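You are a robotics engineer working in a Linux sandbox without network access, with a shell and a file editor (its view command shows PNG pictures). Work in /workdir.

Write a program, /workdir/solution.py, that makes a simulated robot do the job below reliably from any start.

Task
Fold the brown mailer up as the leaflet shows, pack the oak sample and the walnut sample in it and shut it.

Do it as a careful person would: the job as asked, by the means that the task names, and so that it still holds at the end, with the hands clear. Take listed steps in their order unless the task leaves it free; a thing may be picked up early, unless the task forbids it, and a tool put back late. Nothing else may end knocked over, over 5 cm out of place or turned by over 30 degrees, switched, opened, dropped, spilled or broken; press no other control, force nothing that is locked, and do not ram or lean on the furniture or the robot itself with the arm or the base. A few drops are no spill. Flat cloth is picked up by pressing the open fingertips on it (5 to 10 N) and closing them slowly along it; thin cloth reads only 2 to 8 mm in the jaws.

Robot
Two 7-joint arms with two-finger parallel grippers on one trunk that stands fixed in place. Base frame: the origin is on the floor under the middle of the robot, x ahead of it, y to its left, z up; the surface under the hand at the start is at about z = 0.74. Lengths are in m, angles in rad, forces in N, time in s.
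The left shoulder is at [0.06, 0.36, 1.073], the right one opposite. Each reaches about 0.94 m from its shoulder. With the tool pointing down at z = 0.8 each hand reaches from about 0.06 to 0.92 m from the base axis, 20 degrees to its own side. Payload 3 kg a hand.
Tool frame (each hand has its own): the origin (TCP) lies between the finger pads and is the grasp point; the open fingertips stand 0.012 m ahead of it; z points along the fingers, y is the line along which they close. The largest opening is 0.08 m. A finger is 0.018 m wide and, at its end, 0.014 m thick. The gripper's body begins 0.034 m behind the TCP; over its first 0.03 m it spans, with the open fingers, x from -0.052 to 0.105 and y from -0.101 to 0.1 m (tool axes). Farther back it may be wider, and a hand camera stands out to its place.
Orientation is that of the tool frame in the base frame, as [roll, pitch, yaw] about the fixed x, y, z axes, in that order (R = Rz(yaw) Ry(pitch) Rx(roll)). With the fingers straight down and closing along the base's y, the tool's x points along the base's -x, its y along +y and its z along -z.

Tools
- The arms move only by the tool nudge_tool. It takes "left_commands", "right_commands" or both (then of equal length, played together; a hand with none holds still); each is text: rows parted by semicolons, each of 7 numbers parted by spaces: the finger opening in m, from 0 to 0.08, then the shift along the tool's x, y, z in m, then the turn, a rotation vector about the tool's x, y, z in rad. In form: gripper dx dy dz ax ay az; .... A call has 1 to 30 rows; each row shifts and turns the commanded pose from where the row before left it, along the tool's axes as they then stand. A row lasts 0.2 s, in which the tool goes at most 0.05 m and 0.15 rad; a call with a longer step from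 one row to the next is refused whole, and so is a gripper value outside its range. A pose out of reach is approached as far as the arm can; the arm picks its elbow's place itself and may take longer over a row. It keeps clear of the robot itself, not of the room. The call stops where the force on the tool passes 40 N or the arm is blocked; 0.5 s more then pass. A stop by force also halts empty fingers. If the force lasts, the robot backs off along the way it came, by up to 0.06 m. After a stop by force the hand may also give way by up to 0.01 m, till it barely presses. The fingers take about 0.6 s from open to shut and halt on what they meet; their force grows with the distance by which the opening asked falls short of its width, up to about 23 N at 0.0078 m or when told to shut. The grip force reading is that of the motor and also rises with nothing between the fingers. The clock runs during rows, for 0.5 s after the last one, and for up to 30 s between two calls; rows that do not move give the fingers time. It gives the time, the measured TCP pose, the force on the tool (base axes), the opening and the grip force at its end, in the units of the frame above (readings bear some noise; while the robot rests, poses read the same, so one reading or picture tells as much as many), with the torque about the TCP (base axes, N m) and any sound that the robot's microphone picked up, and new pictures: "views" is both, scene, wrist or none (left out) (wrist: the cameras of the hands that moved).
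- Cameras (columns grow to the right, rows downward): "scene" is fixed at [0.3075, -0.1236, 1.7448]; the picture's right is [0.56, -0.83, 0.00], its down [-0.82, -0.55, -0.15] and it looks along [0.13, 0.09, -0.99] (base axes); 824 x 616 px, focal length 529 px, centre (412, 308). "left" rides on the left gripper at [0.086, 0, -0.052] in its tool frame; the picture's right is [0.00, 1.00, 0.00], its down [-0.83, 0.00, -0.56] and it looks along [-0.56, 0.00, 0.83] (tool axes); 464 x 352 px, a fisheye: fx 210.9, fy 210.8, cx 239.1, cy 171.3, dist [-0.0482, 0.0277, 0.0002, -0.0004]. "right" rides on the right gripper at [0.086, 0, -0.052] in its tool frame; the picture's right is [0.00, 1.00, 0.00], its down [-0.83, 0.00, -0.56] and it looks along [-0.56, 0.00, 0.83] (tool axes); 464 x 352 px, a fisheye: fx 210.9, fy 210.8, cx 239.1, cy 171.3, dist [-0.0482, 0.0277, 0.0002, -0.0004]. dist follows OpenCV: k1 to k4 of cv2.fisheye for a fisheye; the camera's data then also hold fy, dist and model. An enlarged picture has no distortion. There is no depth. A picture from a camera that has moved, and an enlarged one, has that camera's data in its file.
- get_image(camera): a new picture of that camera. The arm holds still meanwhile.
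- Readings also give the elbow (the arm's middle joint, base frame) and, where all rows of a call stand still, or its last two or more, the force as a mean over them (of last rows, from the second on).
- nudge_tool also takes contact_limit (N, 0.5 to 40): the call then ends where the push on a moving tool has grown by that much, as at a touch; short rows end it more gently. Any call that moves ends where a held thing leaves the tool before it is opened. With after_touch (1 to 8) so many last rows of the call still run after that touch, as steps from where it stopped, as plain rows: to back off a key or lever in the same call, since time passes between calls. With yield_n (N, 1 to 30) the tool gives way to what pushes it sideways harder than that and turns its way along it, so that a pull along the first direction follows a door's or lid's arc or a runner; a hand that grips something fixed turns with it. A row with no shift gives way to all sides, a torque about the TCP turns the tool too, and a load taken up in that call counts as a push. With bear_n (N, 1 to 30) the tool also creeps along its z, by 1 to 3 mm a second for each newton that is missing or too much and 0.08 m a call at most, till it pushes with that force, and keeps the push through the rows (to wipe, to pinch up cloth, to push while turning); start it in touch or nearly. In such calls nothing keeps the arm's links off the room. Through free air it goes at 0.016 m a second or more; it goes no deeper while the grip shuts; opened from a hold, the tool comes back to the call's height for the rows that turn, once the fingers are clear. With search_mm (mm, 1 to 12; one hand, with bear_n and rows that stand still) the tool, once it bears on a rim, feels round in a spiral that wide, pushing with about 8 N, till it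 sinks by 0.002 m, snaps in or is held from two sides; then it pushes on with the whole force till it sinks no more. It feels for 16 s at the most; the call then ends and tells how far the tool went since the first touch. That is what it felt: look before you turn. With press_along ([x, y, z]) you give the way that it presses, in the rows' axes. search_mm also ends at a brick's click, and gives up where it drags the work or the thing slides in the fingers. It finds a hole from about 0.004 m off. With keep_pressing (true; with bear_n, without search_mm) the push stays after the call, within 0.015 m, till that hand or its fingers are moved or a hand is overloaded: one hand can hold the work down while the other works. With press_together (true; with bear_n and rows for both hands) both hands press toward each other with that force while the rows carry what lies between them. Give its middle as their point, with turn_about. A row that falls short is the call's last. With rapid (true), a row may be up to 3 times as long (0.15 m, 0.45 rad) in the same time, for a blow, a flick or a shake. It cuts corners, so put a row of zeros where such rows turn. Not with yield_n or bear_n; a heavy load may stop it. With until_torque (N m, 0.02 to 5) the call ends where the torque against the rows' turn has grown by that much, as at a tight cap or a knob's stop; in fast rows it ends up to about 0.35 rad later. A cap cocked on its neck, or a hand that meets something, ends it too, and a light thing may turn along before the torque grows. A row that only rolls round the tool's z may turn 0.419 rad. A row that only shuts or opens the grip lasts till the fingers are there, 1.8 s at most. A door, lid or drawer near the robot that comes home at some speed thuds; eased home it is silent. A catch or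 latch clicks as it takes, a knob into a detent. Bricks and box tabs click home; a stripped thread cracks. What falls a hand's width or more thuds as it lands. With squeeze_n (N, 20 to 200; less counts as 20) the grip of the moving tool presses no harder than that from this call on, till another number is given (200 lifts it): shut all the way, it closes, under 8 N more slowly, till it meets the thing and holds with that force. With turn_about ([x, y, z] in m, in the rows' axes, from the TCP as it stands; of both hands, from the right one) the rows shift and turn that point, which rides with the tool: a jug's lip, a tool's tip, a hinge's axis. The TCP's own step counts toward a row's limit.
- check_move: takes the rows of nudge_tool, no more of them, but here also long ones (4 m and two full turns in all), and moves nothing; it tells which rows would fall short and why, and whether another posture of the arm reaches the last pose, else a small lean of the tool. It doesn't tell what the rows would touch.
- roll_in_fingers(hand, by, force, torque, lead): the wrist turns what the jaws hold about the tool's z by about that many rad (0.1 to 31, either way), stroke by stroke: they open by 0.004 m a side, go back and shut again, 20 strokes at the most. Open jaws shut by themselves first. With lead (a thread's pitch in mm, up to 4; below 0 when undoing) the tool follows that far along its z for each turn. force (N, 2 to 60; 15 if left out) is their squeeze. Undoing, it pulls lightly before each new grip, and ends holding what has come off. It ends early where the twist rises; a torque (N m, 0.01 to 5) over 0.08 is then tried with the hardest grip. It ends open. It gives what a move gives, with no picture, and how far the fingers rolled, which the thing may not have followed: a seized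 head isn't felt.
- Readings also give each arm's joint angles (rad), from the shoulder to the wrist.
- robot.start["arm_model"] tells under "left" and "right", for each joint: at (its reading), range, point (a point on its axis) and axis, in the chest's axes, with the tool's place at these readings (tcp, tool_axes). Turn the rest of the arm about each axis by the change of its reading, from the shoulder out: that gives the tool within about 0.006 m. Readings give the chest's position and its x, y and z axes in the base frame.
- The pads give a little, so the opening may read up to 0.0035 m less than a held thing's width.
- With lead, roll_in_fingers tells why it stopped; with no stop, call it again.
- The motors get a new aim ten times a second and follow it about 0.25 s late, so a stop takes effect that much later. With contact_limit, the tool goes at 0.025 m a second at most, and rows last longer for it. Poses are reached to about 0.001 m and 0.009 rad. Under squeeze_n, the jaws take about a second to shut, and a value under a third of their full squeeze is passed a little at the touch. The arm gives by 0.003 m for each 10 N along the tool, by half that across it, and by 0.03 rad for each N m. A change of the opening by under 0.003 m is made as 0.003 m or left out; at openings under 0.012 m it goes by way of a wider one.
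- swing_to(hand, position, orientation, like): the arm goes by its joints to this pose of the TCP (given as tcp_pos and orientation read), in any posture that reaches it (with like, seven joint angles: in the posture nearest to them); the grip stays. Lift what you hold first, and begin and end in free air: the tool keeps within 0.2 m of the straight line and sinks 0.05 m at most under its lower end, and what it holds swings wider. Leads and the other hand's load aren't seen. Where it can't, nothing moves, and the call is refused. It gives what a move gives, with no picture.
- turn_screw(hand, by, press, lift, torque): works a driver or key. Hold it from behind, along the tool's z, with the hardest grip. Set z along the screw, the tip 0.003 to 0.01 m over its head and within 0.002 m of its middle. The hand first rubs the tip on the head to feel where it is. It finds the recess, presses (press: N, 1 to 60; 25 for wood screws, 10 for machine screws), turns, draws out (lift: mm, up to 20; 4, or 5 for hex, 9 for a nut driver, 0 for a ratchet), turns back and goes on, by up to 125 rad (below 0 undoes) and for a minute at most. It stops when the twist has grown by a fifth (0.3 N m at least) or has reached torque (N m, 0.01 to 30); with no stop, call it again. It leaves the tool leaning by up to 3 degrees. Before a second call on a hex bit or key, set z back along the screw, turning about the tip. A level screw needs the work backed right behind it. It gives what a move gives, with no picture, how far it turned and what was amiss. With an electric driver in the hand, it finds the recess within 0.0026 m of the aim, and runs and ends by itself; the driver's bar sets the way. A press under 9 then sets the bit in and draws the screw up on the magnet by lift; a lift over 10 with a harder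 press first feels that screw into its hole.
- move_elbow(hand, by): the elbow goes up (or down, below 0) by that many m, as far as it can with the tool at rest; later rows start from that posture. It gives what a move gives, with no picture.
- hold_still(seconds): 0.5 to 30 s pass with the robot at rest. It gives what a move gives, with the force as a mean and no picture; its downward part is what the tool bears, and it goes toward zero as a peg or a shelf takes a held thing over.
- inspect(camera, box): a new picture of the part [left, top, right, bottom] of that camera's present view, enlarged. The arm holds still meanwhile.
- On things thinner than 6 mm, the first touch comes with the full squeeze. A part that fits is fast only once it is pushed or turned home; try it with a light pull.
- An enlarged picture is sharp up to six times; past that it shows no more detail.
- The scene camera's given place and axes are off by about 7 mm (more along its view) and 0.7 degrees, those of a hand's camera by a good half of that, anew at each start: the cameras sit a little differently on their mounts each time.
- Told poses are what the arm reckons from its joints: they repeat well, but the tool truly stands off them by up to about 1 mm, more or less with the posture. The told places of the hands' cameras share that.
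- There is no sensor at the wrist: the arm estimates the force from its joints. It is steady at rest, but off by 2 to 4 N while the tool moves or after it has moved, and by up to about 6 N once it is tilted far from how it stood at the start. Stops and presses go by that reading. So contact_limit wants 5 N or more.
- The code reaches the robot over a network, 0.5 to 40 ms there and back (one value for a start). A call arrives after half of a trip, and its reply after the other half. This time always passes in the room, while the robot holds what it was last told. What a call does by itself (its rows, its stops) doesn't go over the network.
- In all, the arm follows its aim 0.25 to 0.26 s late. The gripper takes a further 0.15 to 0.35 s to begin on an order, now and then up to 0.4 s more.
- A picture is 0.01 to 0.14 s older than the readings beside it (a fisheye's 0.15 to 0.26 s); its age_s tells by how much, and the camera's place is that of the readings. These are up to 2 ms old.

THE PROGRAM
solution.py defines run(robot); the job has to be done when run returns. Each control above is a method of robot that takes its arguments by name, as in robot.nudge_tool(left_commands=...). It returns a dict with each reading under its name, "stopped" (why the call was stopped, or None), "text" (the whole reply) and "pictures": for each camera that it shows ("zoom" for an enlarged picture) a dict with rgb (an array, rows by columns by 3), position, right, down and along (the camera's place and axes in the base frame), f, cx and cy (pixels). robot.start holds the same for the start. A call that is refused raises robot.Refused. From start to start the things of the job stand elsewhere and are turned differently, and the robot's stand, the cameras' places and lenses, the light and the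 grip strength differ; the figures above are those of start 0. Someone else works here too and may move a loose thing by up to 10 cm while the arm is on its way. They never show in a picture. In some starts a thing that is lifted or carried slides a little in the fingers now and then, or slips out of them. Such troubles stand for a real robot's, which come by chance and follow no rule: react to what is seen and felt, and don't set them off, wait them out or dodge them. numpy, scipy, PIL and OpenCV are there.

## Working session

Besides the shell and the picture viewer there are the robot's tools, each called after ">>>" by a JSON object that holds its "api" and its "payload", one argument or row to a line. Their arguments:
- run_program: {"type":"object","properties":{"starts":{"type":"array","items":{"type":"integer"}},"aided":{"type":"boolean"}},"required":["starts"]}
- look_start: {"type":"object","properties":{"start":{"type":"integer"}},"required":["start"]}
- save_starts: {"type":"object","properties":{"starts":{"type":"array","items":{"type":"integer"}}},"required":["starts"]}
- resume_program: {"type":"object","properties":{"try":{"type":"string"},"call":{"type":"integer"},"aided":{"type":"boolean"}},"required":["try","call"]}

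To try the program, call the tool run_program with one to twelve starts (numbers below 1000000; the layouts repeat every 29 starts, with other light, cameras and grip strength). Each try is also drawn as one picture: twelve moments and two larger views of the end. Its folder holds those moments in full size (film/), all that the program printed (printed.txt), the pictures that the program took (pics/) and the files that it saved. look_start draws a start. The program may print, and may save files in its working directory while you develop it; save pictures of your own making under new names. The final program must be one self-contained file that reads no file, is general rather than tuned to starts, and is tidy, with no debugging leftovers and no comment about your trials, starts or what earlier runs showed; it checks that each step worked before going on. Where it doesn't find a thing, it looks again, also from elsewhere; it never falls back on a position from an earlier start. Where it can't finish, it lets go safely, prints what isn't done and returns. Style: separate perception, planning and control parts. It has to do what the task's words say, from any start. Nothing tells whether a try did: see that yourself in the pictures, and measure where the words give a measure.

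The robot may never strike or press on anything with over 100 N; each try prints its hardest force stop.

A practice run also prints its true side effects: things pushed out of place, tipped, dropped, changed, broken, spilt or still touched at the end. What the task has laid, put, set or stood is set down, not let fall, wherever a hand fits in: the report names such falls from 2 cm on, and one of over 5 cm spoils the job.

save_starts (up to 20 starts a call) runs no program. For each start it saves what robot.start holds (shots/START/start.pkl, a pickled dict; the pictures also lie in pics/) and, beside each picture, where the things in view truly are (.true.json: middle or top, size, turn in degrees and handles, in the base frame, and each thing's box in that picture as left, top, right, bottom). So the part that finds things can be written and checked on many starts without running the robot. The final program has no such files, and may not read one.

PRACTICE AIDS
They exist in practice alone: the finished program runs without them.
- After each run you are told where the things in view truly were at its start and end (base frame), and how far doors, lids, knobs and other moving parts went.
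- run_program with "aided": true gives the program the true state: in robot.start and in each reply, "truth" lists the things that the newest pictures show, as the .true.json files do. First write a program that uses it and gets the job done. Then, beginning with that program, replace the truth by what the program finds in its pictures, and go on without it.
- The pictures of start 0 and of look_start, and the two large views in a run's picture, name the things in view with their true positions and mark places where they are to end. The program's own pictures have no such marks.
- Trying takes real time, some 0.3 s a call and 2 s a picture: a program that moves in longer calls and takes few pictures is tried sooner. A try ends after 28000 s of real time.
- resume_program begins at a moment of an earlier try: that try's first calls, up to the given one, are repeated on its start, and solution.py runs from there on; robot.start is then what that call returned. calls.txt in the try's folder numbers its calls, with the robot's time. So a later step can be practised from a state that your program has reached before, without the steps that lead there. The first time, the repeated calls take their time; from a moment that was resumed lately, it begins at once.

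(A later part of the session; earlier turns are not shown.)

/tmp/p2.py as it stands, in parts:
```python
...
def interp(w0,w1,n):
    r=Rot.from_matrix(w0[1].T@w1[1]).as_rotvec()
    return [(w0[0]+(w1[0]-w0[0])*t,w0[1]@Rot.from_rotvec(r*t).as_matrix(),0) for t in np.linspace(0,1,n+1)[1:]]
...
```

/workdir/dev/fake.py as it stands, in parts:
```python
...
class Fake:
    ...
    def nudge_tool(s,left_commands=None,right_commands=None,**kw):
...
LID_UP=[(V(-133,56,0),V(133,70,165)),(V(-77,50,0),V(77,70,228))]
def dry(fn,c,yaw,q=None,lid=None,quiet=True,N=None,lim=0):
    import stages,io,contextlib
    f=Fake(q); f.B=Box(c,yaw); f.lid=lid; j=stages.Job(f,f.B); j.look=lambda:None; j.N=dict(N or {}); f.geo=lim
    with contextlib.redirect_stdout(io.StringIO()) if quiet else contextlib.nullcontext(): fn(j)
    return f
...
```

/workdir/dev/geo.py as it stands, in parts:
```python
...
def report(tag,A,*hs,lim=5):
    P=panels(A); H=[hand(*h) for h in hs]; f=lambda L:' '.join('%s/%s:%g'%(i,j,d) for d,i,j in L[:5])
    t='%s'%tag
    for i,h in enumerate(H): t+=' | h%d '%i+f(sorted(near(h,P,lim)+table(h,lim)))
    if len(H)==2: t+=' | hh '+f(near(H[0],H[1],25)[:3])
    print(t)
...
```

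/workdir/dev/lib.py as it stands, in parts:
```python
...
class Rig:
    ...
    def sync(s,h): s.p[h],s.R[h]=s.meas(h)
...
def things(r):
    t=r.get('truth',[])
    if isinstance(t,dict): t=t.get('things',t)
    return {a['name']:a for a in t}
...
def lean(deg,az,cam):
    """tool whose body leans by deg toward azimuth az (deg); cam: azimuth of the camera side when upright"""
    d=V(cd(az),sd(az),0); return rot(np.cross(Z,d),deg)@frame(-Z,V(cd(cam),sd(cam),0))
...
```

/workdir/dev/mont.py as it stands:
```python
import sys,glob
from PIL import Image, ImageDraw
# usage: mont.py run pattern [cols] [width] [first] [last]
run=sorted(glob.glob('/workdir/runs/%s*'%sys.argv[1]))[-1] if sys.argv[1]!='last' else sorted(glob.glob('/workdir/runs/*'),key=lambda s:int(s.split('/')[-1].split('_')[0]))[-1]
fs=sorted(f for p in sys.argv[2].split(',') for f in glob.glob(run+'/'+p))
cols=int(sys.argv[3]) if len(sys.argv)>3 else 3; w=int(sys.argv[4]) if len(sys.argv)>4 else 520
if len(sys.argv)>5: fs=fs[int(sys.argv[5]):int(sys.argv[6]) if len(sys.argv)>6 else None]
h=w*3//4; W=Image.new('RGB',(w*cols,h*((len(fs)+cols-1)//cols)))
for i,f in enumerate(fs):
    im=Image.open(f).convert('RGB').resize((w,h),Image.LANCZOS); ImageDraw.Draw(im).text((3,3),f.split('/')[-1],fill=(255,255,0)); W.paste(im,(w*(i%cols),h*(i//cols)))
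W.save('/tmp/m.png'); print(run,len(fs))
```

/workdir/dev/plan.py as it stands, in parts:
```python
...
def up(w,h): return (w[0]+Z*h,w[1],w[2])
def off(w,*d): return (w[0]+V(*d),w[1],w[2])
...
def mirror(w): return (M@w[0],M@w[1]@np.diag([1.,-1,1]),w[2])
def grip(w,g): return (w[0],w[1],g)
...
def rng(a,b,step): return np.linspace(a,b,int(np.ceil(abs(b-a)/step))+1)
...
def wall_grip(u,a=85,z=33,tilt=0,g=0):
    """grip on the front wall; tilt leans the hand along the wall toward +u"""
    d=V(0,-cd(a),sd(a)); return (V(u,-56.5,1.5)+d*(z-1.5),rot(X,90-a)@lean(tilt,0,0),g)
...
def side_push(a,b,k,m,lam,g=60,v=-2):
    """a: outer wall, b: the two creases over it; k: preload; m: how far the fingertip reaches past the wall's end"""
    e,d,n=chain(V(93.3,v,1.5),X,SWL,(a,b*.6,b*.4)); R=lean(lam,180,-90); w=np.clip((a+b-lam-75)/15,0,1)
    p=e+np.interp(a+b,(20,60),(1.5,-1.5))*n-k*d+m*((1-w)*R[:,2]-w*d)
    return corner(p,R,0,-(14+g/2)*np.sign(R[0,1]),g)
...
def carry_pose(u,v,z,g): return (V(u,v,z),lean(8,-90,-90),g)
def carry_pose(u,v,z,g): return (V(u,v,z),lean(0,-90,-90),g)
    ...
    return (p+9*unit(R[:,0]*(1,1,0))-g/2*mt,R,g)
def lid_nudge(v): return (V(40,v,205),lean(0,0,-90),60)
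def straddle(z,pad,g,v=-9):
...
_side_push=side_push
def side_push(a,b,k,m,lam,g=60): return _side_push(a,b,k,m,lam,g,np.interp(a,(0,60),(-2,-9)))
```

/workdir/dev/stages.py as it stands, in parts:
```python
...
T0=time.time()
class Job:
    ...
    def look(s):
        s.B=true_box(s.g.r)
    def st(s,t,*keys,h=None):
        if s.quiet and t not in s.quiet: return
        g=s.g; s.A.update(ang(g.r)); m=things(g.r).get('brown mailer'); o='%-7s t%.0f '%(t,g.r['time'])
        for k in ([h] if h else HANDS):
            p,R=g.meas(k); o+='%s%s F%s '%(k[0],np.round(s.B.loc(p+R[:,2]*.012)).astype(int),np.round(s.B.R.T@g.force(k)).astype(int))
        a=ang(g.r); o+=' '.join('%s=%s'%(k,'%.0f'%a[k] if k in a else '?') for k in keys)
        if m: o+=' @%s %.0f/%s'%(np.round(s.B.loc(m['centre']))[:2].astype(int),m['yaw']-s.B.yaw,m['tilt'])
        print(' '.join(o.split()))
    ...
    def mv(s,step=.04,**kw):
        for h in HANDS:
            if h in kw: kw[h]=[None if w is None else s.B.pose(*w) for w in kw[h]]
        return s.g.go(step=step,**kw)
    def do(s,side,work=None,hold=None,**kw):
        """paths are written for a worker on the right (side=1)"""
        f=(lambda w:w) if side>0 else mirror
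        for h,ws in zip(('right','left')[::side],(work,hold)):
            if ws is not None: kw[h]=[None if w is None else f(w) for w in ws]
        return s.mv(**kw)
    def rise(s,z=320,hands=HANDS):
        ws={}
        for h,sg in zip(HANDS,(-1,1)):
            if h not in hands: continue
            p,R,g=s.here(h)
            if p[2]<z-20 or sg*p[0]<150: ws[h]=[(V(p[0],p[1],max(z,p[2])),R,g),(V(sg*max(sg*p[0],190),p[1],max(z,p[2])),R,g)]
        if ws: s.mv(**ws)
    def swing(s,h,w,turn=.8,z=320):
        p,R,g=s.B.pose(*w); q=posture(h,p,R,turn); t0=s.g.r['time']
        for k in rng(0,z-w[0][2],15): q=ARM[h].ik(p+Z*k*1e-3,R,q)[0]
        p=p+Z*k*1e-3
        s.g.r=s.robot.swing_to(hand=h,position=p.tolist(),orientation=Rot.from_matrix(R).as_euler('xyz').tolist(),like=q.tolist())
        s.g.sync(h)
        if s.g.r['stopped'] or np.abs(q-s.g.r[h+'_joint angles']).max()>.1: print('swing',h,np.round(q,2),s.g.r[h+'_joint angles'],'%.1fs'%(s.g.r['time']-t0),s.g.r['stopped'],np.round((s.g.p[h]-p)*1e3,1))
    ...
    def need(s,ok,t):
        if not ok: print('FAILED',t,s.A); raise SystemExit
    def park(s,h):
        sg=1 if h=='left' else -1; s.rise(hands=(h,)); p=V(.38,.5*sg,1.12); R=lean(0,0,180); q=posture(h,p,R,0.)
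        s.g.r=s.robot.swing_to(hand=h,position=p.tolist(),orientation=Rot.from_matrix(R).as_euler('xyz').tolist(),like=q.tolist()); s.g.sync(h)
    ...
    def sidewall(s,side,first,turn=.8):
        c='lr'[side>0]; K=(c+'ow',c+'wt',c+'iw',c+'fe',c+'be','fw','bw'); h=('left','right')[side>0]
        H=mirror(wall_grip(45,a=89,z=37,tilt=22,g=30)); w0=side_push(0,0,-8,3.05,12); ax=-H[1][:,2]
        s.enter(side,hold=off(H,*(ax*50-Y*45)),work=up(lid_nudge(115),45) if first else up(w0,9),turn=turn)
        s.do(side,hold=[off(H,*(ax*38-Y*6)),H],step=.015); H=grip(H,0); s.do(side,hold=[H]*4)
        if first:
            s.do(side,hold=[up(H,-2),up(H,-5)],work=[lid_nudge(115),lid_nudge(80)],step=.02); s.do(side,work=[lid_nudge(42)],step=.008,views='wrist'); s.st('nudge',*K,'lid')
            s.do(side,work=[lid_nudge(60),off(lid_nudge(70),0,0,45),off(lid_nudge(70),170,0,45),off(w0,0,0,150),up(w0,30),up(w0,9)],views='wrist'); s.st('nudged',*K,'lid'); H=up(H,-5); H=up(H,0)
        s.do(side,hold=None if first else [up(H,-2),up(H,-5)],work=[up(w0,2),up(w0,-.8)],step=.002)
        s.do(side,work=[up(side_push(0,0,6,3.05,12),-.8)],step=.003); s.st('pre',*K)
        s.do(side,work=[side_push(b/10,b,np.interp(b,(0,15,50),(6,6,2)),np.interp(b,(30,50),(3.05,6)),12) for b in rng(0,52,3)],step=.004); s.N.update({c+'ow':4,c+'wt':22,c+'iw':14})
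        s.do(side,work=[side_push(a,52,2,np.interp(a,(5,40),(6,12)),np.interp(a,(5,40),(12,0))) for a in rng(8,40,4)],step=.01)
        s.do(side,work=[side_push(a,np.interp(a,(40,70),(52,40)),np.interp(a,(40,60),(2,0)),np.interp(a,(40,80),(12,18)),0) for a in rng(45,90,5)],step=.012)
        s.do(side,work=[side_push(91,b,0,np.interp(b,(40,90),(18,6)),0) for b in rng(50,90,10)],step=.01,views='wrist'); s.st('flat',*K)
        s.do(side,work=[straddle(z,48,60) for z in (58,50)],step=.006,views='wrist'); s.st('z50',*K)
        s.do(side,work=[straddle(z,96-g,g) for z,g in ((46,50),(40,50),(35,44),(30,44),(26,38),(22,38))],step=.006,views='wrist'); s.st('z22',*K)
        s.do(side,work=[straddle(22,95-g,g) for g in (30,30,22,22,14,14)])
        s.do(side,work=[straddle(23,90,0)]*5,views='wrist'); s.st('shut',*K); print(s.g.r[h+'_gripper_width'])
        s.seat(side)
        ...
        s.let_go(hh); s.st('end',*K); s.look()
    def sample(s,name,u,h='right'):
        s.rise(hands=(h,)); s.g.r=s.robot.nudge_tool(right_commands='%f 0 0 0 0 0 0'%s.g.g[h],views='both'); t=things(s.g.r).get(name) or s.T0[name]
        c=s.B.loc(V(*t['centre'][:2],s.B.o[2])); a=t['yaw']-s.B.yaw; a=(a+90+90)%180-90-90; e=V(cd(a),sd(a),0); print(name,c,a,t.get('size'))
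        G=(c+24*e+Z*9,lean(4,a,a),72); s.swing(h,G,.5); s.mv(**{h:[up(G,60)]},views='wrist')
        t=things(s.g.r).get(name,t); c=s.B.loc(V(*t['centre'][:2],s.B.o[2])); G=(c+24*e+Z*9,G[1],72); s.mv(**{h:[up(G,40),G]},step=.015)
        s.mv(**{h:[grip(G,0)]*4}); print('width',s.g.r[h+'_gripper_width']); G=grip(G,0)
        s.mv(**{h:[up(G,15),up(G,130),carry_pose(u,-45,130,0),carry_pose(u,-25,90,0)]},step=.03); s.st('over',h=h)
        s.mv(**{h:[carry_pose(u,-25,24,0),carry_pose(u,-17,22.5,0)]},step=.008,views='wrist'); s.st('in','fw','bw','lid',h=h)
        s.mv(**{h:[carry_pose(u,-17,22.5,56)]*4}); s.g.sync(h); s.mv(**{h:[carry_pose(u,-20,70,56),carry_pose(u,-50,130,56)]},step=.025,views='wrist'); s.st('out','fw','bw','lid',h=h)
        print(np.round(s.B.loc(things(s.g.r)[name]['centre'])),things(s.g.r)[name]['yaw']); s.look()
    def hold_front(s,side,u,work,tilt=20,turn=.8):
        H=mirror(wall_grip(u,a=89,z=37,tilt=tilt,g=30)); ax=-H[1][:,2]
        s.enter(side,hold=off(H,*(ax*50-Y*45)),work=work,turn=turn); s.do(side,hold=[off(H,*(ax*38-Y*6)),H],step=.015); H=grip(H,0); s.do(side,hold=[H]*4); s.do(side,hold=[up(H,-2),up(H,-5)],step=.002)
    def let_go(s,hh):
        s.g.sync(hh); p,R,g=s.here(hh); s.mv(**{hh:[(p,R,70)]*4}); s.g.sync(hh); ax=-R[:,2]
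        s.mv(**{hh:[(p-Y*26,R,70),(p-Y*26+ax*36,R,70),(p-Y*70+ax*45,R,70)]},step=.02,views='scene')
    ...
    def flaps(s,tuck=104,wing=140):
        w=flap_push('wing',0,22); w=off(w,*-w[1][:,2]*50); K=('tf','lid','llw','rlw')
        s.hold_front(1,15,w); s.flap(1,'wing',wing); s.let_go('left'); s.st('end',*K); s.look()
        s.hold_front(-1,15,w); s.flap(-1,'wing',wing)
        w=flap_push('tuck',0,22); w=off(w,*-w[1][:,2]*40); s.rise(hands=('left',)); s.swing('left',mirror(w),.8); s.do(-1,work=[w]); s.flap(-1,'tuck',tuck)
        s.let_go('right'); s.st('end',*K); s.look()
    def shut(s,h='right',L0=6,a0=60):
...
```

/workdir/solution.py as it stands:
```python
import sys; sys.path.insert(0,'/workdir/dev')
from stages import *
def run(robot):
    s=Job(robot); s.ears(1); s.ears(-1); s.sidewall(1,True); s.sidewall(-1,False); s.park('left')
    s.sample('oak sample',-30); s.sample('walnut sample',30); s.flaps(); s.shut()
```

```bash
cd /workdir; cut -c1-150 runs/067_start0/printed.txt
```

```text
press 24 24
b146 t171 l[-172 -1 6] F[ 1 -5 25] r[21 29 35] F[ 2 -3 3] rfe=-1 rbe=141 fw=82 bw=76 lid=11 @[0 1] -0/0
f148 t186 l[-172 0 6] F[ 1 -3 25] r[ 78 -31 24] F[2 0 2] rfe=143 rbe=82 fw=81 bw=76 lid=? @[0 1] -0/0
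rel t195 l[-172 0 6] F[ 1 -4 26] r[140 -29 74] F[ 2 -2 1] rfe=84 rbe=82 fw=? bw=? lid=? @[0 1] -0/0
end t197 l[-172 -1 116] F[0 1 0] r[219 -30 123] F[ 2 -2 0] rfe=84 rbe=82 fw=? bw=? lid=? @[0 1] -0/0
press 20 26
b146 t216 l[-21 29 36] F[-2 -1 0] r[171 0 6] F[ 5 -10 27] lfe=-1 lbe=142 fw=78 bw=75 lid=11 @[0 0] -0/0
f148 t231 l[-77 -31 24] F[-3 3 2] r[171 0 6] F[ 5 -9 26] lfe=144 lbe=83 fw=82 bw=75 lid=? @[0 0] -0/0
rel t239 l[-138 -30 74] F[0 2 0] r[171 0 6] F[ 4 -8 25] lfe=84 lbe=83 fw=? bw=? lid=? @[0 0] -0/0
end t241 l[-218 -29 124] F[-3 2 0] r[173 0 115] F[ 3 -1 0] lfe=84 lbe=83 fw=? bw=? lid=? @[0 0] -0/0
nudge t263 l[-45 -59 37] F[-1 0 15] r[ 40 42 205] F[2 0 0] row=? rwt=? riw=? rfe=83 rbe=? fw=90 bw=88 lid=11 @[ 0 -2] -0/0
nudged t267 l[-45 -59 37] F[-1 -1 17] r[270 -2 19] F[ 0 -2 1] row=0 rwt=-0 riw=0 rfe=83 rbe=? fw=90 bw=85 lid=11 @[ 0 -2] -0/0
pre t270 l[-45 -58 37] F[-3 -1 16] r[260 -2 9] F[13 -3 6] row=0 rwt=-0 riw=0 rfe=83 rbe=? fw=90 bw=85 @[-1 -2] -0/0
flat t281 l[-46 -58 37] F[-4 -1 17] r[79 -9 67] F[ 1 -2 2] row=3 rwt=26 riw=-1 rfe=84 rbe=82 fw=90 bw=84 @[-2 -1] -0/0
z50 t282 l[-46 -58 37] F[-3 0 12] r[77 -9 50] F[ 1 -2 0] row=3 rwt=26 riw=-1 rfe=84 rbe=82 fw=90 bw=84 @[-2 -1] -0/0
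z22 t284 l[-46 -58 37] F[-2 0 13] r[77 -9 23] F[ 1 -2 1] row=3 rwt=26 riw=-1 rfe=84 rbe=82 fw=90 bw=84 @[-2 -1] -0/0
shut t287 l[-45 -58 37] F[-1 0 14] r[89 -9 23] F[-1 -1 1] row=3 rwt=26 riw=-1 rfe=89 rbe=82 fw=89 bw=84 @[-1 -1] -0/0
0.003
z20/0 t288 r[89 -8 23] F[-1 0 6] row=3 rwt=26 riw=-1 fw=90 bw=84 @[-1 -1] -0/0
z17/0 t289 r[88 -8 22] F[ 1 0 10] row=3 rwt=26 riw=-1 fw=90 bw=84 @[-1 -1] -0/0
z14/0 t290 r[88 -7 21] F[ 2 -2 15] row=3 rwt=26 riw=-1 fw=92 bw=84 @[-1 -1] -0/0
z11/0 t291 r[88 -7 20] F[ 4 -1 19] row=3 rwt=26 riw=-1 fw=92 bw=84 @[-1 -1] -0/0
z8/0 t292 r[88 -7 20] F[ 6 -5 28] row=3 rwt=26 riw=-1 fw=92 bw=84 @[-1 -1] 1/0
z8/0 t296 r[88 -7 20] F[ 6 -4 26] row=3 rwt=26 riw=-1 fw=92 bw=84 @[-1 -2] 1/0
z6/0 t296 r[88 -7 20] F[ 5 -3 28] row=3 rwt=26 riw=-1 fw=92 bw=84 @[-1 -2] 1/0
z6/0 t300 r[88 -7 20] F[ 5 -3 27] row=3 rwt=26 riw=-1 fw=92 bw=84 @[-1 -2] 1/0
z6/0 t303 r[87 -7 20] F[ 5 -3 27] row=3 rwt=26 riw=-1 fw=92 bw=84 @[-1 -2] 1/0
z6/0 t307 r[87 -7 20] F[ 4 -3 27] row=3 rwt=26 riw=-1 fw=92 bw=84 @[-1 -2] 1/0
FAILED click {'liw': 0.3, 'lwt': -0.3, 'bw': 83.6, 'low': 0.2, 'rbe': 81.9, 'lid': 11.1, 'lfe': 83.9, 'fw': 92.4, 'lbe': 83.0, 'row': 3.3, 'rlw': 0.2,
```

```bash
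cd /workdir; grep -E " 24[0-9]\.[0-9] s" runs/067_start0/calls.txt
cat >> dev/plan.py <<'E'
def side_first(b,k): return _side_push(b/10,b,k,np.interp(b,(30,50),(3.05,6)),12,0)
def side_lift(a,back=0):
    b=np.interp(a,(0,15,70,91),(22,31,34,40)); w=_side_push(a,b,0,np.interp(a,(45,70,91),(12,22,19)),np.interp(a,(0,15,35,65,85),(-18,-28,-28,-10,0)),np.interp(a,(40,86),(0,60)),np.interp(a,(30,80),(-2,-9)))
    return off(w,back,0,0)
E
python - <<'E'
s=open('/workdir/dev/stages.py').read()
a=s.index("        s.do(side,work=[up(side_push(0,0,6"); b=s.index("        s.do(side,work=[side_push(91,b")
s=s[:a]+'''        s.do(side,work=[up(side_first(0,6),-.8)],step=.003); s.st('pre',*K)
        s.do(side,work=[side_first(b,np.interp(b,(0,15,50),(6,6,2))) for b in rng(0,56,3)],step=.004,views='wrist'); s.st('56',*K)
        s.do(side,work=[side_first(b,1) for b in rng(50,26,6)]+[side_first(22,-10),side_lift(0,14)],step=.006,views='wrist'); s.st('rel',*K); s.need(s.A[c+'wt']+s.A[c+'iw']>14,'lip')
        s.do(side,work=[side_lift(a) for a in rng(0,40,3)],step=.007,views='wrist'); s.st('40',*K)
        s.do(side,work=[side_lift(a) for a in rng(44,90,4)],step=.012,views='wrist'); s.st('90',*K); s.need(s.A[c+'ow']>70,'lift')
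'''+s[b:]
s=s.replace("w0=side_push(0,0,-8,3.05,12)","w0=side_first(0,-8)").replace("def lid_nudge","def lid_nudge")
open('/workdir/dev/stages.py','w').write(s)
E
sed -i 's/lean(0,0,-90),60)$/lean(0,0,-90),0)/' dev/plan.py; grep lid_nudge dev/plan.py
cat > /tmp/p5.py <<'E'
import sys; sys.path.insert(0,'/workdir/dev')
from fake import *
import geo
from plan import *
N=dict(fw=89,bw=85,lfe=90,rfe=90,lbe=90,rbe=90,lid=11.5)
H=mirror(wall_grip(45,a=89,z=37,tilt=22))
for a in (0,5,15,25,35,45,55,70,80,90):
    b=np.interp(a,(0,15,70,91),(22,31,34,40)); w=side_lift(a); geo.report('l%d %s'%(a,w[0].round()),dict(N,row=a,rwt=.6*b,riw=.4*b),w,lim=12)
def seq(j):
    j.need=lambda *a:None; j.A.update(lwt=0,liw=0,rwt=0,riw=0,row=0,low=0); j.sidewall(1,True); j.sidewall(-1,False); j.park('left')
f=dry(seq,(.52,.1),-90,lid=LID_UP); print(f.worst,f.t)
E
python /tmp/p5.py
sed -i 's/s.ears(1); s.ears(-1); //' solution.py
```

```text
83 241.2 s nudge_tool
84 243.1 s nudge_tool
85 247.1 s swing_to
def lid_nudge(v): return (V(40,v,205),lean(0,0,-90),0)
l0 [224.  -2.  10.] | h0 tip+/riw:-1.8 dia+/riw:3.9 tip-/table:5.9 tip+/rtab-1:6.5 dia+/rtab-1:6.9
l5 [219.  -2.  22.] | h0 tip+/riw:-1.8 dia+/riw:3.5 tip+/rtab-1:6.5 dia+/rtab-1:6.9 dia+/rtab1:10.5
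l15 [205.  -2.  45.] | h0 tip+/riw:-1 dia+/riw:3.8 tip+/rtab-1:6.5 dia+/rtab-1:7.4 dia+/rtab1:10.5
l25 [192.  -2.  63.] | h0 tip+/riw:-1 dia+/riw:3.9 tip+/rtab-1:6.5 dia+/rtab-1:7.4 dia+/rtab1:10.5
l35 [179.  -3.  77.] | h0 tip+/riw:0 dia+/riw:4 tip+/rtab-1:5.8 dia+/rtab-1:7 dia+/rtab1:11.2
l45 [167.  -4.  89.] | h0 tip+/riw:0 dia+/riw:4.2 tip+/rtab-1:4.4 dia+/rtab-1:6.1
l55 [156.  -5.  93.] | h0 tip+/riw:-0 dia+/riw:3.6 dia+/rtab-1:4.3 tip+/rtab-1:4.6
l70 [140.  -8.  96.] | h0 tip+/riw:-0 dia+/riw:4.5 dia+/rtab-1:4.6 bbox/rlw:6 tip+/rtab-1:8.1
l80 [127.  -9. 100.] | h0 tip+/riw:0 bbox/rlw:6.6 dia+/riw:7.5 dia+/rtab-1:7.5 tip+/rtab-1:10.1
l90 [111.  -9.  99.] | h0 tip+/riw:-0 bbox/lid:4.9 bbox/rlw:5.9 bbox/tf:9.1 dia+/riw:10.2
{'lim': (0.16, 'l4', 36), 'gap': (44, 'l6', 'hub', 50), 'lid': (10, 'll6', 50), 'err': (0, 'r', 67), 'trunk': (999,)} 138.40000000000003
```

>>> {"api": "resume_program", "payload": {
  "try": "067_start0",
  "call": 83,
  "aided": true
}}

```text
start 0: the program ran to its end; ended at 413 s after 74 calls; force stops 1, the hardest at 40 N; side effects: walnut sample is still touched; picture: runs/068_start0/film.png
truly, at the start (base frame, m): brown mailer middle [0.397, 0.05, 0.741], turned -93.0 degrees; oak sample middle [0.394, -0.258, 0.748], turned 83.0 degrees; brown mailer inside top [0.401, 0.05, 0.743], turned -93.0 degrees; walnut sample middle [0.621, -0.184, 0.748], turned -27.0 degrees; brown mailer left lid wing middle [0.576, 0.144, 0.741], turned to 0.0 degrees (shut 90.0, open 0.0); brown mailer left back ear middle [0.49, 0.159, 0.741], turned to 0.0 degrees (shut 90.0, open 0.0); brown mailer lid middle [0.569, 0.039, 0.741], turned to -0.0 degrees (shut 90.0, open 0.0); brown mailer back wall middle [0.484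, 0.045, 0.741], turned to -0.0 degrees (shut 90.0, open 0.0); brown mailer tuck flap middle [0.651, 0.034, 0.741], turned to -0.0 degrees (shut 90.0, open 0.0); brown mailer left outer wall middle [0.405, 0.174, 0.741], turned to -0.0 degrees (shut 90.0, open 0.0); brown mailer left wall top middle [0.407, 0.207, 0.741], turned to 0.0 degrees (shut 90.0, open 0.0); brown mailer left inner wall middle [0.409, 0.241, 0.741], turned to 0.0 degrees (shut 90.0, open 0.0); end bracket middle [0.525, -0.438, 0.757], turned 5.0 degrees; brown mailer right lid wing middle [0.564, -0.065, 0.741], turned to 0.0 degrees (shut 90.0, open 0.0); brown mailer right back ear middle [0.476, -0.07, 0.741], turned to 0.0 degrees (shut 90.0, open 0.0); brown mailer left front ear middle [0.319, 0.17, 0.741], turned to -0.0 degrees (shut 90.0, open 0.0)
truly, at the end (base frame, m): brown mailer middle [0.525, 0.159, 0.741], turned -83.0 degrees; oak sample middle [0.443, -0.211, 0.748], turned 83.0 degrees; brown mailer inside top [0.529, 0.159, 0.743], turned -83.0 degrees; walnut sample middle [0.524, 0.074, 0.821], turned -2.0 degrees; brown mailer right wall top middle [0.536, 0.069, 0.802], turned to 91.5 degrees (shut 90.0, open 0.0); brown mailer right inner wall middle [0.535, 0.073, 0.772], turned to 87.8 degrees (shut 90.0, open 0.0); brown mailer right outer wall middle [0.536, 0.066, 0.772], turned to 89.5 degrees (shut 90.0, open 0.0); brown mailer front wall middle [0.468, 0.152, 0.772], turned to 89.3 degrees (shut 90.0, open 0.0); brown mailer right lid wing middle [0.584, 0.061, 0.857], turned to 0.5 degrees (shut 90.0, open 0.0); brown mailer lid middle [0.572, 0.165, 0.857], turned to 11.0 degrees (shut 90.0, open 0.0); brown mailer back wall middle [0.581, 0.166, 0.772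], turned to 89.4 degrees (shut 90.0, open 0.0); brown mailer tuck flap middle [0.557, 0.163, 0.937], turned to -0.0 degrees (shut 90.0, open 0.0); brown mailer left wall top middle [0.514, 0.249, 0.803], turned to 80.3 degrees (shut 90.0, open 0.0); brown mailer left inner wall middle [0.514, 0.245, 0.774], turned to 98.9 degrees (shut 90.0, open 0.0); brown mailer left outer wall middle [0.513, 0.252, 0.772], turned to 89.6 degrees (shut 90.0, open 0.0); brown mailer left lid wing middle [0.559, 0.268, 0.857], turned to -0.1 degrees (shut 90.0, open 0.0)
truly, parts that move: brown mailer left lid wing turns from 90 (shut) to 0 (open) degrees: 0 at the start, -0.1 to 0 on the way, -0.1 at the end; brown mailer left back ear turns from 90 (shut) to 0 (open) degrees: 0 at the start, -0.8 to 141.6 on the way, 89.5 at the end; brown mailer lid turns from 90 (shut) to 0 (open) degrees: -0 at the start, -0 to 11.2 on the way, 11 at the end; brown mailer back wall turns from 90 (shut) to 0 (open) degrees: -0 at the start, -0 to 89.4 on the way, 89.4 at the end; brown mailer tuck flap turns from 90 (shut) to 0 (open) degrees: -0 at the start, -0 to 2.2 on the way, -0 at the end; brown mailer left outer wall turns from 90 (shut) to 0 (open) degrees: -0 at the start, -0 to 90.3 on the way, 89.6 at the end; brown mailer left wall top turns from 90 (shut) to 0 (open) degrees: 0 at the start, -0.3 to 99.1 on the way, 80.3 at the end; brown mailer left inner wall turns from 90 (shut) to 0 (open) degrees: 0 at the start, 0 to 102.9 on the way, 98.9 at the end
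] row=90 rwt=81 riw=98 fw=89 bw=88 @[2 2] 1/0
pre t331 l[-231 -2 3] F[-13 1 4] r[ 45 -57 37] F[ 4 -4 12] low=0 lwt=-0 liw=0 lfe=84 lbe=? fw=89 bw=88 @[0 0] 0/0
56 t335 l[-203 -2 58] F[-5 4 1] r[ 46 -56 37] F[ 6 -4 13] low=1 lwt=41 liw=16 lfe=84 lbe=83 fw=89 bw=88 @[1 0] 0/0
rel t340 l[-239 -3 11] F[1 3 0] r[ 45 -56 37] F[ 6 -4 13] low=1 lwt=17 liw=3 lfe=? lbe=? fw=89 bw=88 @[1 0] 0/0
40 t344 l[-172 -4 84] F[-2 3 -1] r[ 45 -56 37] F[ 3 -3 12] low=32 lwt=33 liw=10 lfe=84 lbe=83 fw=89 bw=88 @[1 1] 0/1
90 t348 l[-111 -9 99] F[-3 2 2] r[ 45 -56 37] F[ 3 -3 14] low=73 lwt=54 liw=13 lfe=88 lbe=88 fw=89 bw=88 @[1 1] 0/0
flat t349 l[-79 -9 66] F[-2 -1 4] r[ 46 -56 37] F[ 5 -2 12] low=89 lwt=77 liw=12 lfe=90 lbe=90 fw=89 bw=? @[2 2] -1/0
z50 t350 l[-78 -9 50] F[-2 1 4] r[ 46 -56 37] F[ 4 -1 12] low=90 lwt=98 liw=12 lfe=90 lbe=90 fw=89 bw=88 @[2 2] -1/0
z22 t352 l[-77 -9 22] F[-1 0 4] r[ 45 -56 36] F[ 3 -2 12] low=90 lwt=99 liw=48 lfe=90 lbe=90 fw=89 bw=88 @[1 1] 0/0
shut t357 l[-90 -9 23] F[1 1 2] r[ 44 -56 37] F[ 0 -1 9] low=90 lwt=77 liw=103 lfe=90 lbe=90 fw=89 bw=88 @[-1 1] 0/0
0.0095
z20/0 t358 l[-90 -9 23] F[-1 -1 11] low=90 lwt=77 liw=103 fw=89 bw=88 @[-1 1] 0/0
z17/0 t359 l[-90 -9 23] F[-2 -3 19] low=90 lwt=78 liw=102 fw=89 bw=88 @[-1 1] 0/0
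z14/2 t360 l[-90 -9 22] F[-2 -5 26] low=90 lwt=80 liw=100 fw=89 bw=89 @[-1 1] 0/0
open t364 l[-90 -8 118] F[ 0 0 -1] r[ 44 -56 37] F[ 0 -1 8] low=90 lwt=80 liw=99 fw=89 bw=89 @[0 1] 0/0
end t368 l[-89 -8 118] F[0 1 0] r[ 62 -127 74] F[ 2 -1 -1] low=90 lwt=80 liw=99 fw=89 bw=? @[-2 4] -2/0
oak sample [ 361.1188 -125.7495    0.    ] -6.065385328695413 [0.095, 0.05, 0.017]
width 0.0
over t391 r[-29 -25 89] F[ 0 -3 1] @[-1 0] -1/0
in t394 r[-29 -17 21] F[ 1 -2 1] fw=89 bw=89 lid=9 @[-1 0] -1/0
out t397 r[-29 -50 130] F[ 1 -1 1] fw=89 bw=89 lid=9 @[-1 0] -1/0
[313. -78.   8.] 83.0
walnut sample [282.9746 102.1855   0.    ] -115.47129573905991 [0.095, 0.05, 0.017]
swing right [ 0.1   0.04  0.25  2.03 -0.07  1.03  0.86] [-0.021, 0.045, 0.374, 2.026, -0.079, 1.026, 0.864] 1.4s None [ 0.1 -0.3 -0.1]
width 0.0495
over t411 r[ 30 -26 90] F[ 0 -1 1] @[-57 -3] 9/0
STOP stopped in row 8 (right hand): the force on the tool passed its limit at 40 N (the readings are from after the
at stop    t=413.2 | l z1.1197 err(mm)[0. 0. 0.] a0.000 F[ 1.7  0.2 -0.1] w0.0305 | r z0.8119 err(mm)[0. 0. 0.] a0.000 F[-2.3 -0.6 -1.4] w0.0500
bw=89 fw=89 liw=99 llw=-0 low=90 lwt=80 lid=11 riw=88 rlw=0 row=90 rwt=92 tf=-0 @[0.525, 0.159, 0.741] -83.0 tilt 0
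```

```bash
cd /workdir; cut -c1-130 runs/068_start0/printed.txt | sed -E 's/ F\[[^]]*\]//' 
```

```text
nudge t264 l[-47 -57 38] r[ 41 42 205] F[ 0 -1 2] row=? rwt=? riw=? rfe=84 rbe=? fw=89 bw=89 lid=11 @[-1 0] -0/0
nudged t268 l[-46 -57 38] r[243 -2 12] F[ 1 -2 2] row=0 rwt=-0 riw=0 rfe=84 rbe=? fw=89 bw=85 lid=11 @[-1 0] -0/0
pre t271 l[-46 -57 38] r[231 -1 3] F[ 6 -1 2] row=0 rwt=-0 riw=0 rfe=84 rbe=82 fw=89 bw=85 @[-1 0] -0/0
56 t275 l[-47 -57 38] r[204 -1 58] F[ 5 -1 3] row=2 rwt=39 riw=15 rfe=84 rbe=82 fw=89 bw=85 @[-1 0] -0/0
rel t280 l[-47 -57 38] r[239 -1 11] F[ 1 -2 3] row=-0 rwt=16 riw=2 rfe=83 rbe=? fw=89 bw=85 @[-1 0] -0/0
40 t284 l[-46 -57 38] r[173 -3 85] F[ 3 -1 -1] row=31 rwt=34 riw=11 rfe=84 rbe=82 fw=90 bw=85 @[-1 0] -0/1
90 t287 l[-46 -57 38] r[112 -9 100] F[ 1 -1 2] row=72 rwt=55 riw=12 rfe=88 rbe=86 fw=89 bw=83 @[-1 0] -0/0
flat t289 l[-46 -57 38] r[80 -8 67] F[ 3 -4 3] row=87 rwt=79 riw=12 rfe=89 rbe=89 fw=89 bw=83 @[-1 0] -0/0
z50 t290 l[-46 -57 38] r[79 -9 51] F[ 1 -3 5] row=88 rwt=88 riw=24 rfe=89 rbe=90 fw=89 bw=83 @[-1 0] -0/0
z22 t292 l[-46 -57 37] r[78 -9 22] F[-1 -2 4] row=89 rwt=94 riw=55 rfe=89 rbe=89 fw=89 bw=85 @[-1 0] -0/0
shut t297 l[-44 -57 37] r[91 -9 24] F[-2 -2 3] row=90 rwt=70 riw=110 rfe=90 rbe=90 fw=89 bw=85 @[1 1] -0/0
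0.0092
z20/0 t298 r[90 -9 24] row=90 rwt=70 riw=110 fw=89 bw=85 @[1 1] -0/0
z17/0 t299 r[90 -9 24] row=90 rwt=71 riw=109 fw=88 bw=85 @[1 1] -0/0
z14/0 t300 r[90 -8 24] row=90 rwt=74 riw=106 fw=88 bw=85 @[1 1] -0/0
z11/2 t301 r[90 -8 22] row=90 rwt=81 riw=100 fw=88 bw=86 @[1 1] -0/0
open t305 l[-45 -57 37] r[ 91 -9 118] F[ 1 -2 2] row=90 rwt=81 riw=98 fw=89 bw=? @[1 1] -0/0
end t310 l[ -63 -129 75] r[ 90 -9 118] F[ 1 -1 1] row=90 rwt=81 riw=98 fw=89 bw=88 @[2 2] 1/0
pre t331 l[-231 -2 3] r[ 45 -57 37] F[ 4 -4 12] low=0 lwt=-0 liw=0 lfe=84 lbe=? fw=89 bw=88 @[0 0] 0/0
56 t335 l[-203 -2 58] r[ 46 -56 37] F[ 6 -4 13] low=1 lwt=41 liw=16 lfe=84 lbe=83 fw=89 bw=88 @[1 0] 0/0
rel t340 l[-239 -3 11] r[ 45 -56 37] F[ 6 -4 13] low=1 lwt=17 liw=3 lfe=? lbe=? fw=89 bw=88 @[1 0] 0/0
40 t344 l[-172 -4 84] r[ 45 -56 37] F[ 3 -3 12] low=32 lwt=33 liw=10 lfe=84 lbe=83 fw=89 bw=88 @[1 1] 0/1
90 t348 l[-111 -9 99] r[ 45 -56 37] F[ 3 -3 14] low=73 lwt=54 liw=13 lfe=88 lbe=88 fw=89 bw=88 @[1 1] 0/0
flat t349 l[-79 -9 66] r[ 46 -56 37] F[ 5 -2 12] low=89 lwt=77 liw=12 lfe=90 lbe=90 fw=89 bw=? @[2 2] -1/0
z50 t350 l[-78 -9 50] r[ 46 -56 37] F[ 4 -1 12] low=90 lwt=98 liw=12 lfe=90 lbe=90 fw=89 bw=88 @[2 2] -1/0
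z22 t352 l[-77 -9 22] r[ 45 -56 36] F[ 3 -2 12] low=90 lwt=99 liw=48 lfe=90 lbe=90 fw=89 bw=88 @[1 1] 0/0
shut t357 l[-90 -9 23] r[ 44 -56 37] F[ 0 -1 9] low=90 lwt=77 liw=103 lfe=90 lbe=90 fw=89 bw=88 @[-1 1] 0/0
0.0095
z20/0 t358 l[-90 -9 23] low=90 lwt=77 liw=103 fw=89 bw=88 @[-1 1] 0/0
z17/0 t359 l[-90 -9 23] low=90 lwt=78 liw=102 fw=89 bw=88 @[-1 1] 0/0
z14/2 t360 l[-90 -9 22] low=90 lwt=80 liw=100 fw=89 bw=89 @[-1 1] 0/0
open t364 l[-90 -8 118] r[ 44 -56 37] F[ 0 -1 8] low=90 lwt=80 liw=99 fw=89 bw=89 @[0 1] 0/0
end t368 l[-89 -8 118] r[ 62 -127 74] F[ 2 -1 -1] low=90 lwt=80 liw=99 fw=89 bw=? @[-2 4] -2/0
oak sample [ 361.1188 -125.7495    0.    ] -6.065385328695413 [0.095, 0.05, 0.017]
width 0.0
over t391 r[-29 -25 89] @[-1 0] -1/0
in t394 r[-29 -17 21] fw=89 bw=89 lid=9 @[-1 0] -1/0
out t397 r[-29 -50 130] fw=89 bw=89 lid=9 @[-1 0] -1/0
[313. -78.   8.] 83.0
walnut sample [282.9746 102.1855   0.    ] -115.47129573905991 [0.095, 0.05, 0.017]
swing right [ 0.1   0.04  0.25  2.03 -0.07  1.03  0.86] [-0.021, 0.045, 0.374, 2.026, -0.079, 1.026, 0.864] 1.4s None [ 0.1 -0.3 -
width 0.0495
over t411 r[ 30 -26 90] @[-57 -3] 9/0
STOP stopped in row 8 (right hand): the force on the tool passed its limit at 40 N (the readings are from after the
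at stop    t=413.2 | l z1.1197 err(mm)[0. 0. 0.] a0.000 w0.0305 | r z0.8119 err(mm)[0. 0. 0.] a0.000 F[-2.3 -0.6
bw=89 fw=89 liw=99 llw=-0 low=90 lwt=80 lid=11 riw=88 rlw=0 row=90 rwt=92 tf=-0 @[0.525, 0.159, 0.741] -83.0 tilt 0
```

```bash
cd /workdir; python dev/mont.py 068 'pics/*.png' 4 400 -12; grep -E " (3[6-9][0-9]|4[0-9][0-9])\.[0-9] s" runs/068_start0/calls.txt | tr '\n' ';'
```

```text
/workdir/runs/068_start0 12
133 360.5 s nudge_tool;134 363.1 s nudge_tool;135 364.2 s nudge_tool;136 366.6 s nudge_tool;137 368.5 s nudge_tool;138 370.7 s nudge_tool;139 372.6 s swing_to;140 375.3 s nudge_tool;141 376.1 s nudge_tool;142 380.3 s swing_to;143 382.2 s nudge_tool;144 383.9 s nudge_tool;145 385.9 s nudge_tool;146 390.8 s nudge_tool;147 393.5 s nudge_tool;148 395.4 s nudge_tool;149 397.0 s nudge_tool;150 399.7 s nudge_tool;151 400.4 s nudge_tool;152 401.8 s swing_to;153 403.9 s nudge_tool;154 405.5 s nudge_tool;155 407.2 s nudge_tool;156 411.1 s nudge_tool;157 413.2 s nudge_tool;
```

View /tmp/m.png

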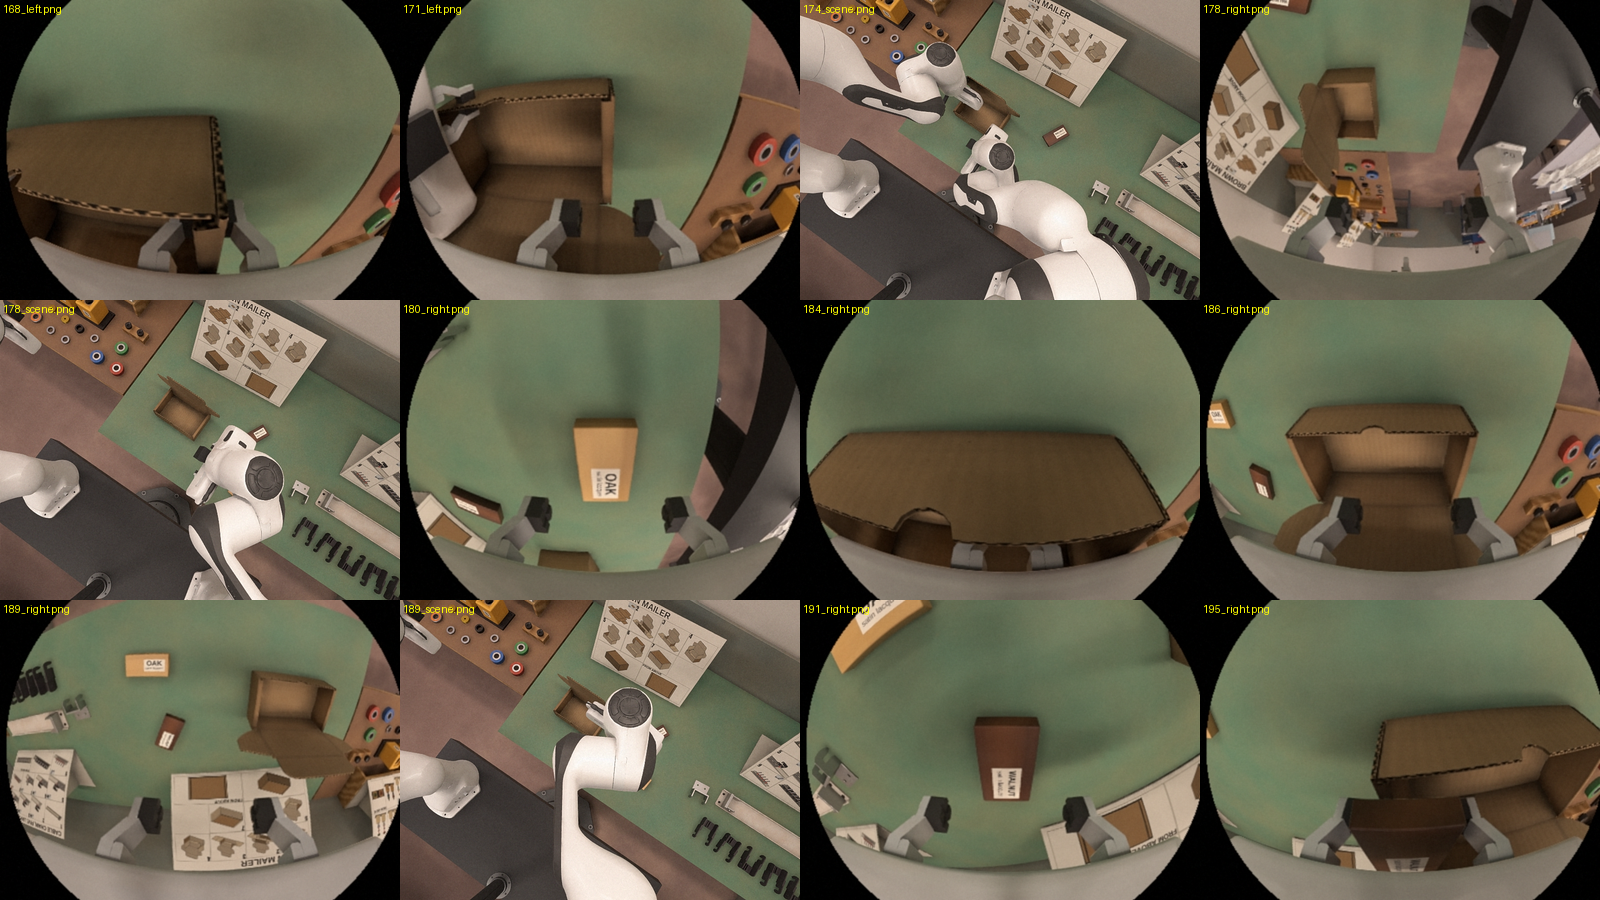

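```bash
cd /workdir; python - <<'E'
s=open('/workdir/dev/stages.py').read()
a=s.index("    def sample(s"); b=s.index("    def hold_front(")
s=s[:a]+'''    def sample(s,name,u,h='right'):
        s.rise(hands=(h,)); s.g.r=s.robot.nudge_tool(right_commands='%f 0 0 0 0 0 0'%s.g.g[h],views='wrist'); t=things(s.g.r).get(name) or s.T0[name]
        c=s.B.loc(V(*t['centre'][:2],s.B.o[2])); a=t['yaw']-s.B.yaw; a=(a+90+90)%180-90-90; e=V(cd(a),sd(a),0)
        G=(c+24*e+Z*9,lean(4,a,a),72); s.swing(h,G,.5)
        for i in range(3):
            for z in (60,14):
                s.mv(**{h:[up(G,z)]},views='wrist',step=.03); t=things(s.g.r).get(name,t); c=s.B.loc(V(*t['centre'][:2],s.B.o[2])); G=(c+24*e+Z*9,G[1],72); print(z,c.round())
            s.mv(**{h:[up(G,14),G]},step=.015); s.mv(**{h:[grip(G,0)]*4}); print('width',s.g.r[h+'_gripper_width'])
            if s.g.r[h+'_gripper_width']>.045: break
        G=grip(G,0); w=carry_pose(u,-75,100,0)
        s.mv(**{h:[up(G,15),up(G,90),(V(max(G[0][0],230),-90,100),w[1],0),w,carry_pose(u,-25,84,0)]},step=.035); s.st('over',h=h)
        s.mv(**{h:[carry_pose(u,-25,24,0),carry_pose(u,-17,22.5,0)]},step=.008,views='wrist'); s.st('in','fw','bw','lid',h=h)
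        s.mv(**{h:[carry_pose(u,-17,22.5,56)]*4}); s.g.sync(h); s.mv(**{h:[carry_pose(u,-22,70,56),carry_pose(u,-70,130,56)]},step=.025,views='wrist'); s.st('out','fw','bw','lid',h=h)
        print(np.round(s.B.loc(things(s.g.r)[name]['centre'])),things(s.g.r)[name]['yaw']); s.look()
'''+s[b:]
open('/workdir/dev/stages.py','w').write(s)
E
cat > solution.py <<'E'
import sys; sys.path.insert(0,'/workdir/dev')
from stages import *
def run(robot):
    s=Job(robot,Box((.518,.102),-90)); s.g.r=robot.nudge_tool(left_commands='0.03 0 0 0 0 0 0',views='both'); s.look(); s.T0=things(s.g.r); s.T0.setdefault('oak sample',dict(centre=[.394,-.258],yaw=83)); print(s.B.o,s.B.yaw)
    s.sample('oak sample',-30); s.sample('walnut sample',30); s.flaps(); s.shut()
E
```

```text
(no output)
```

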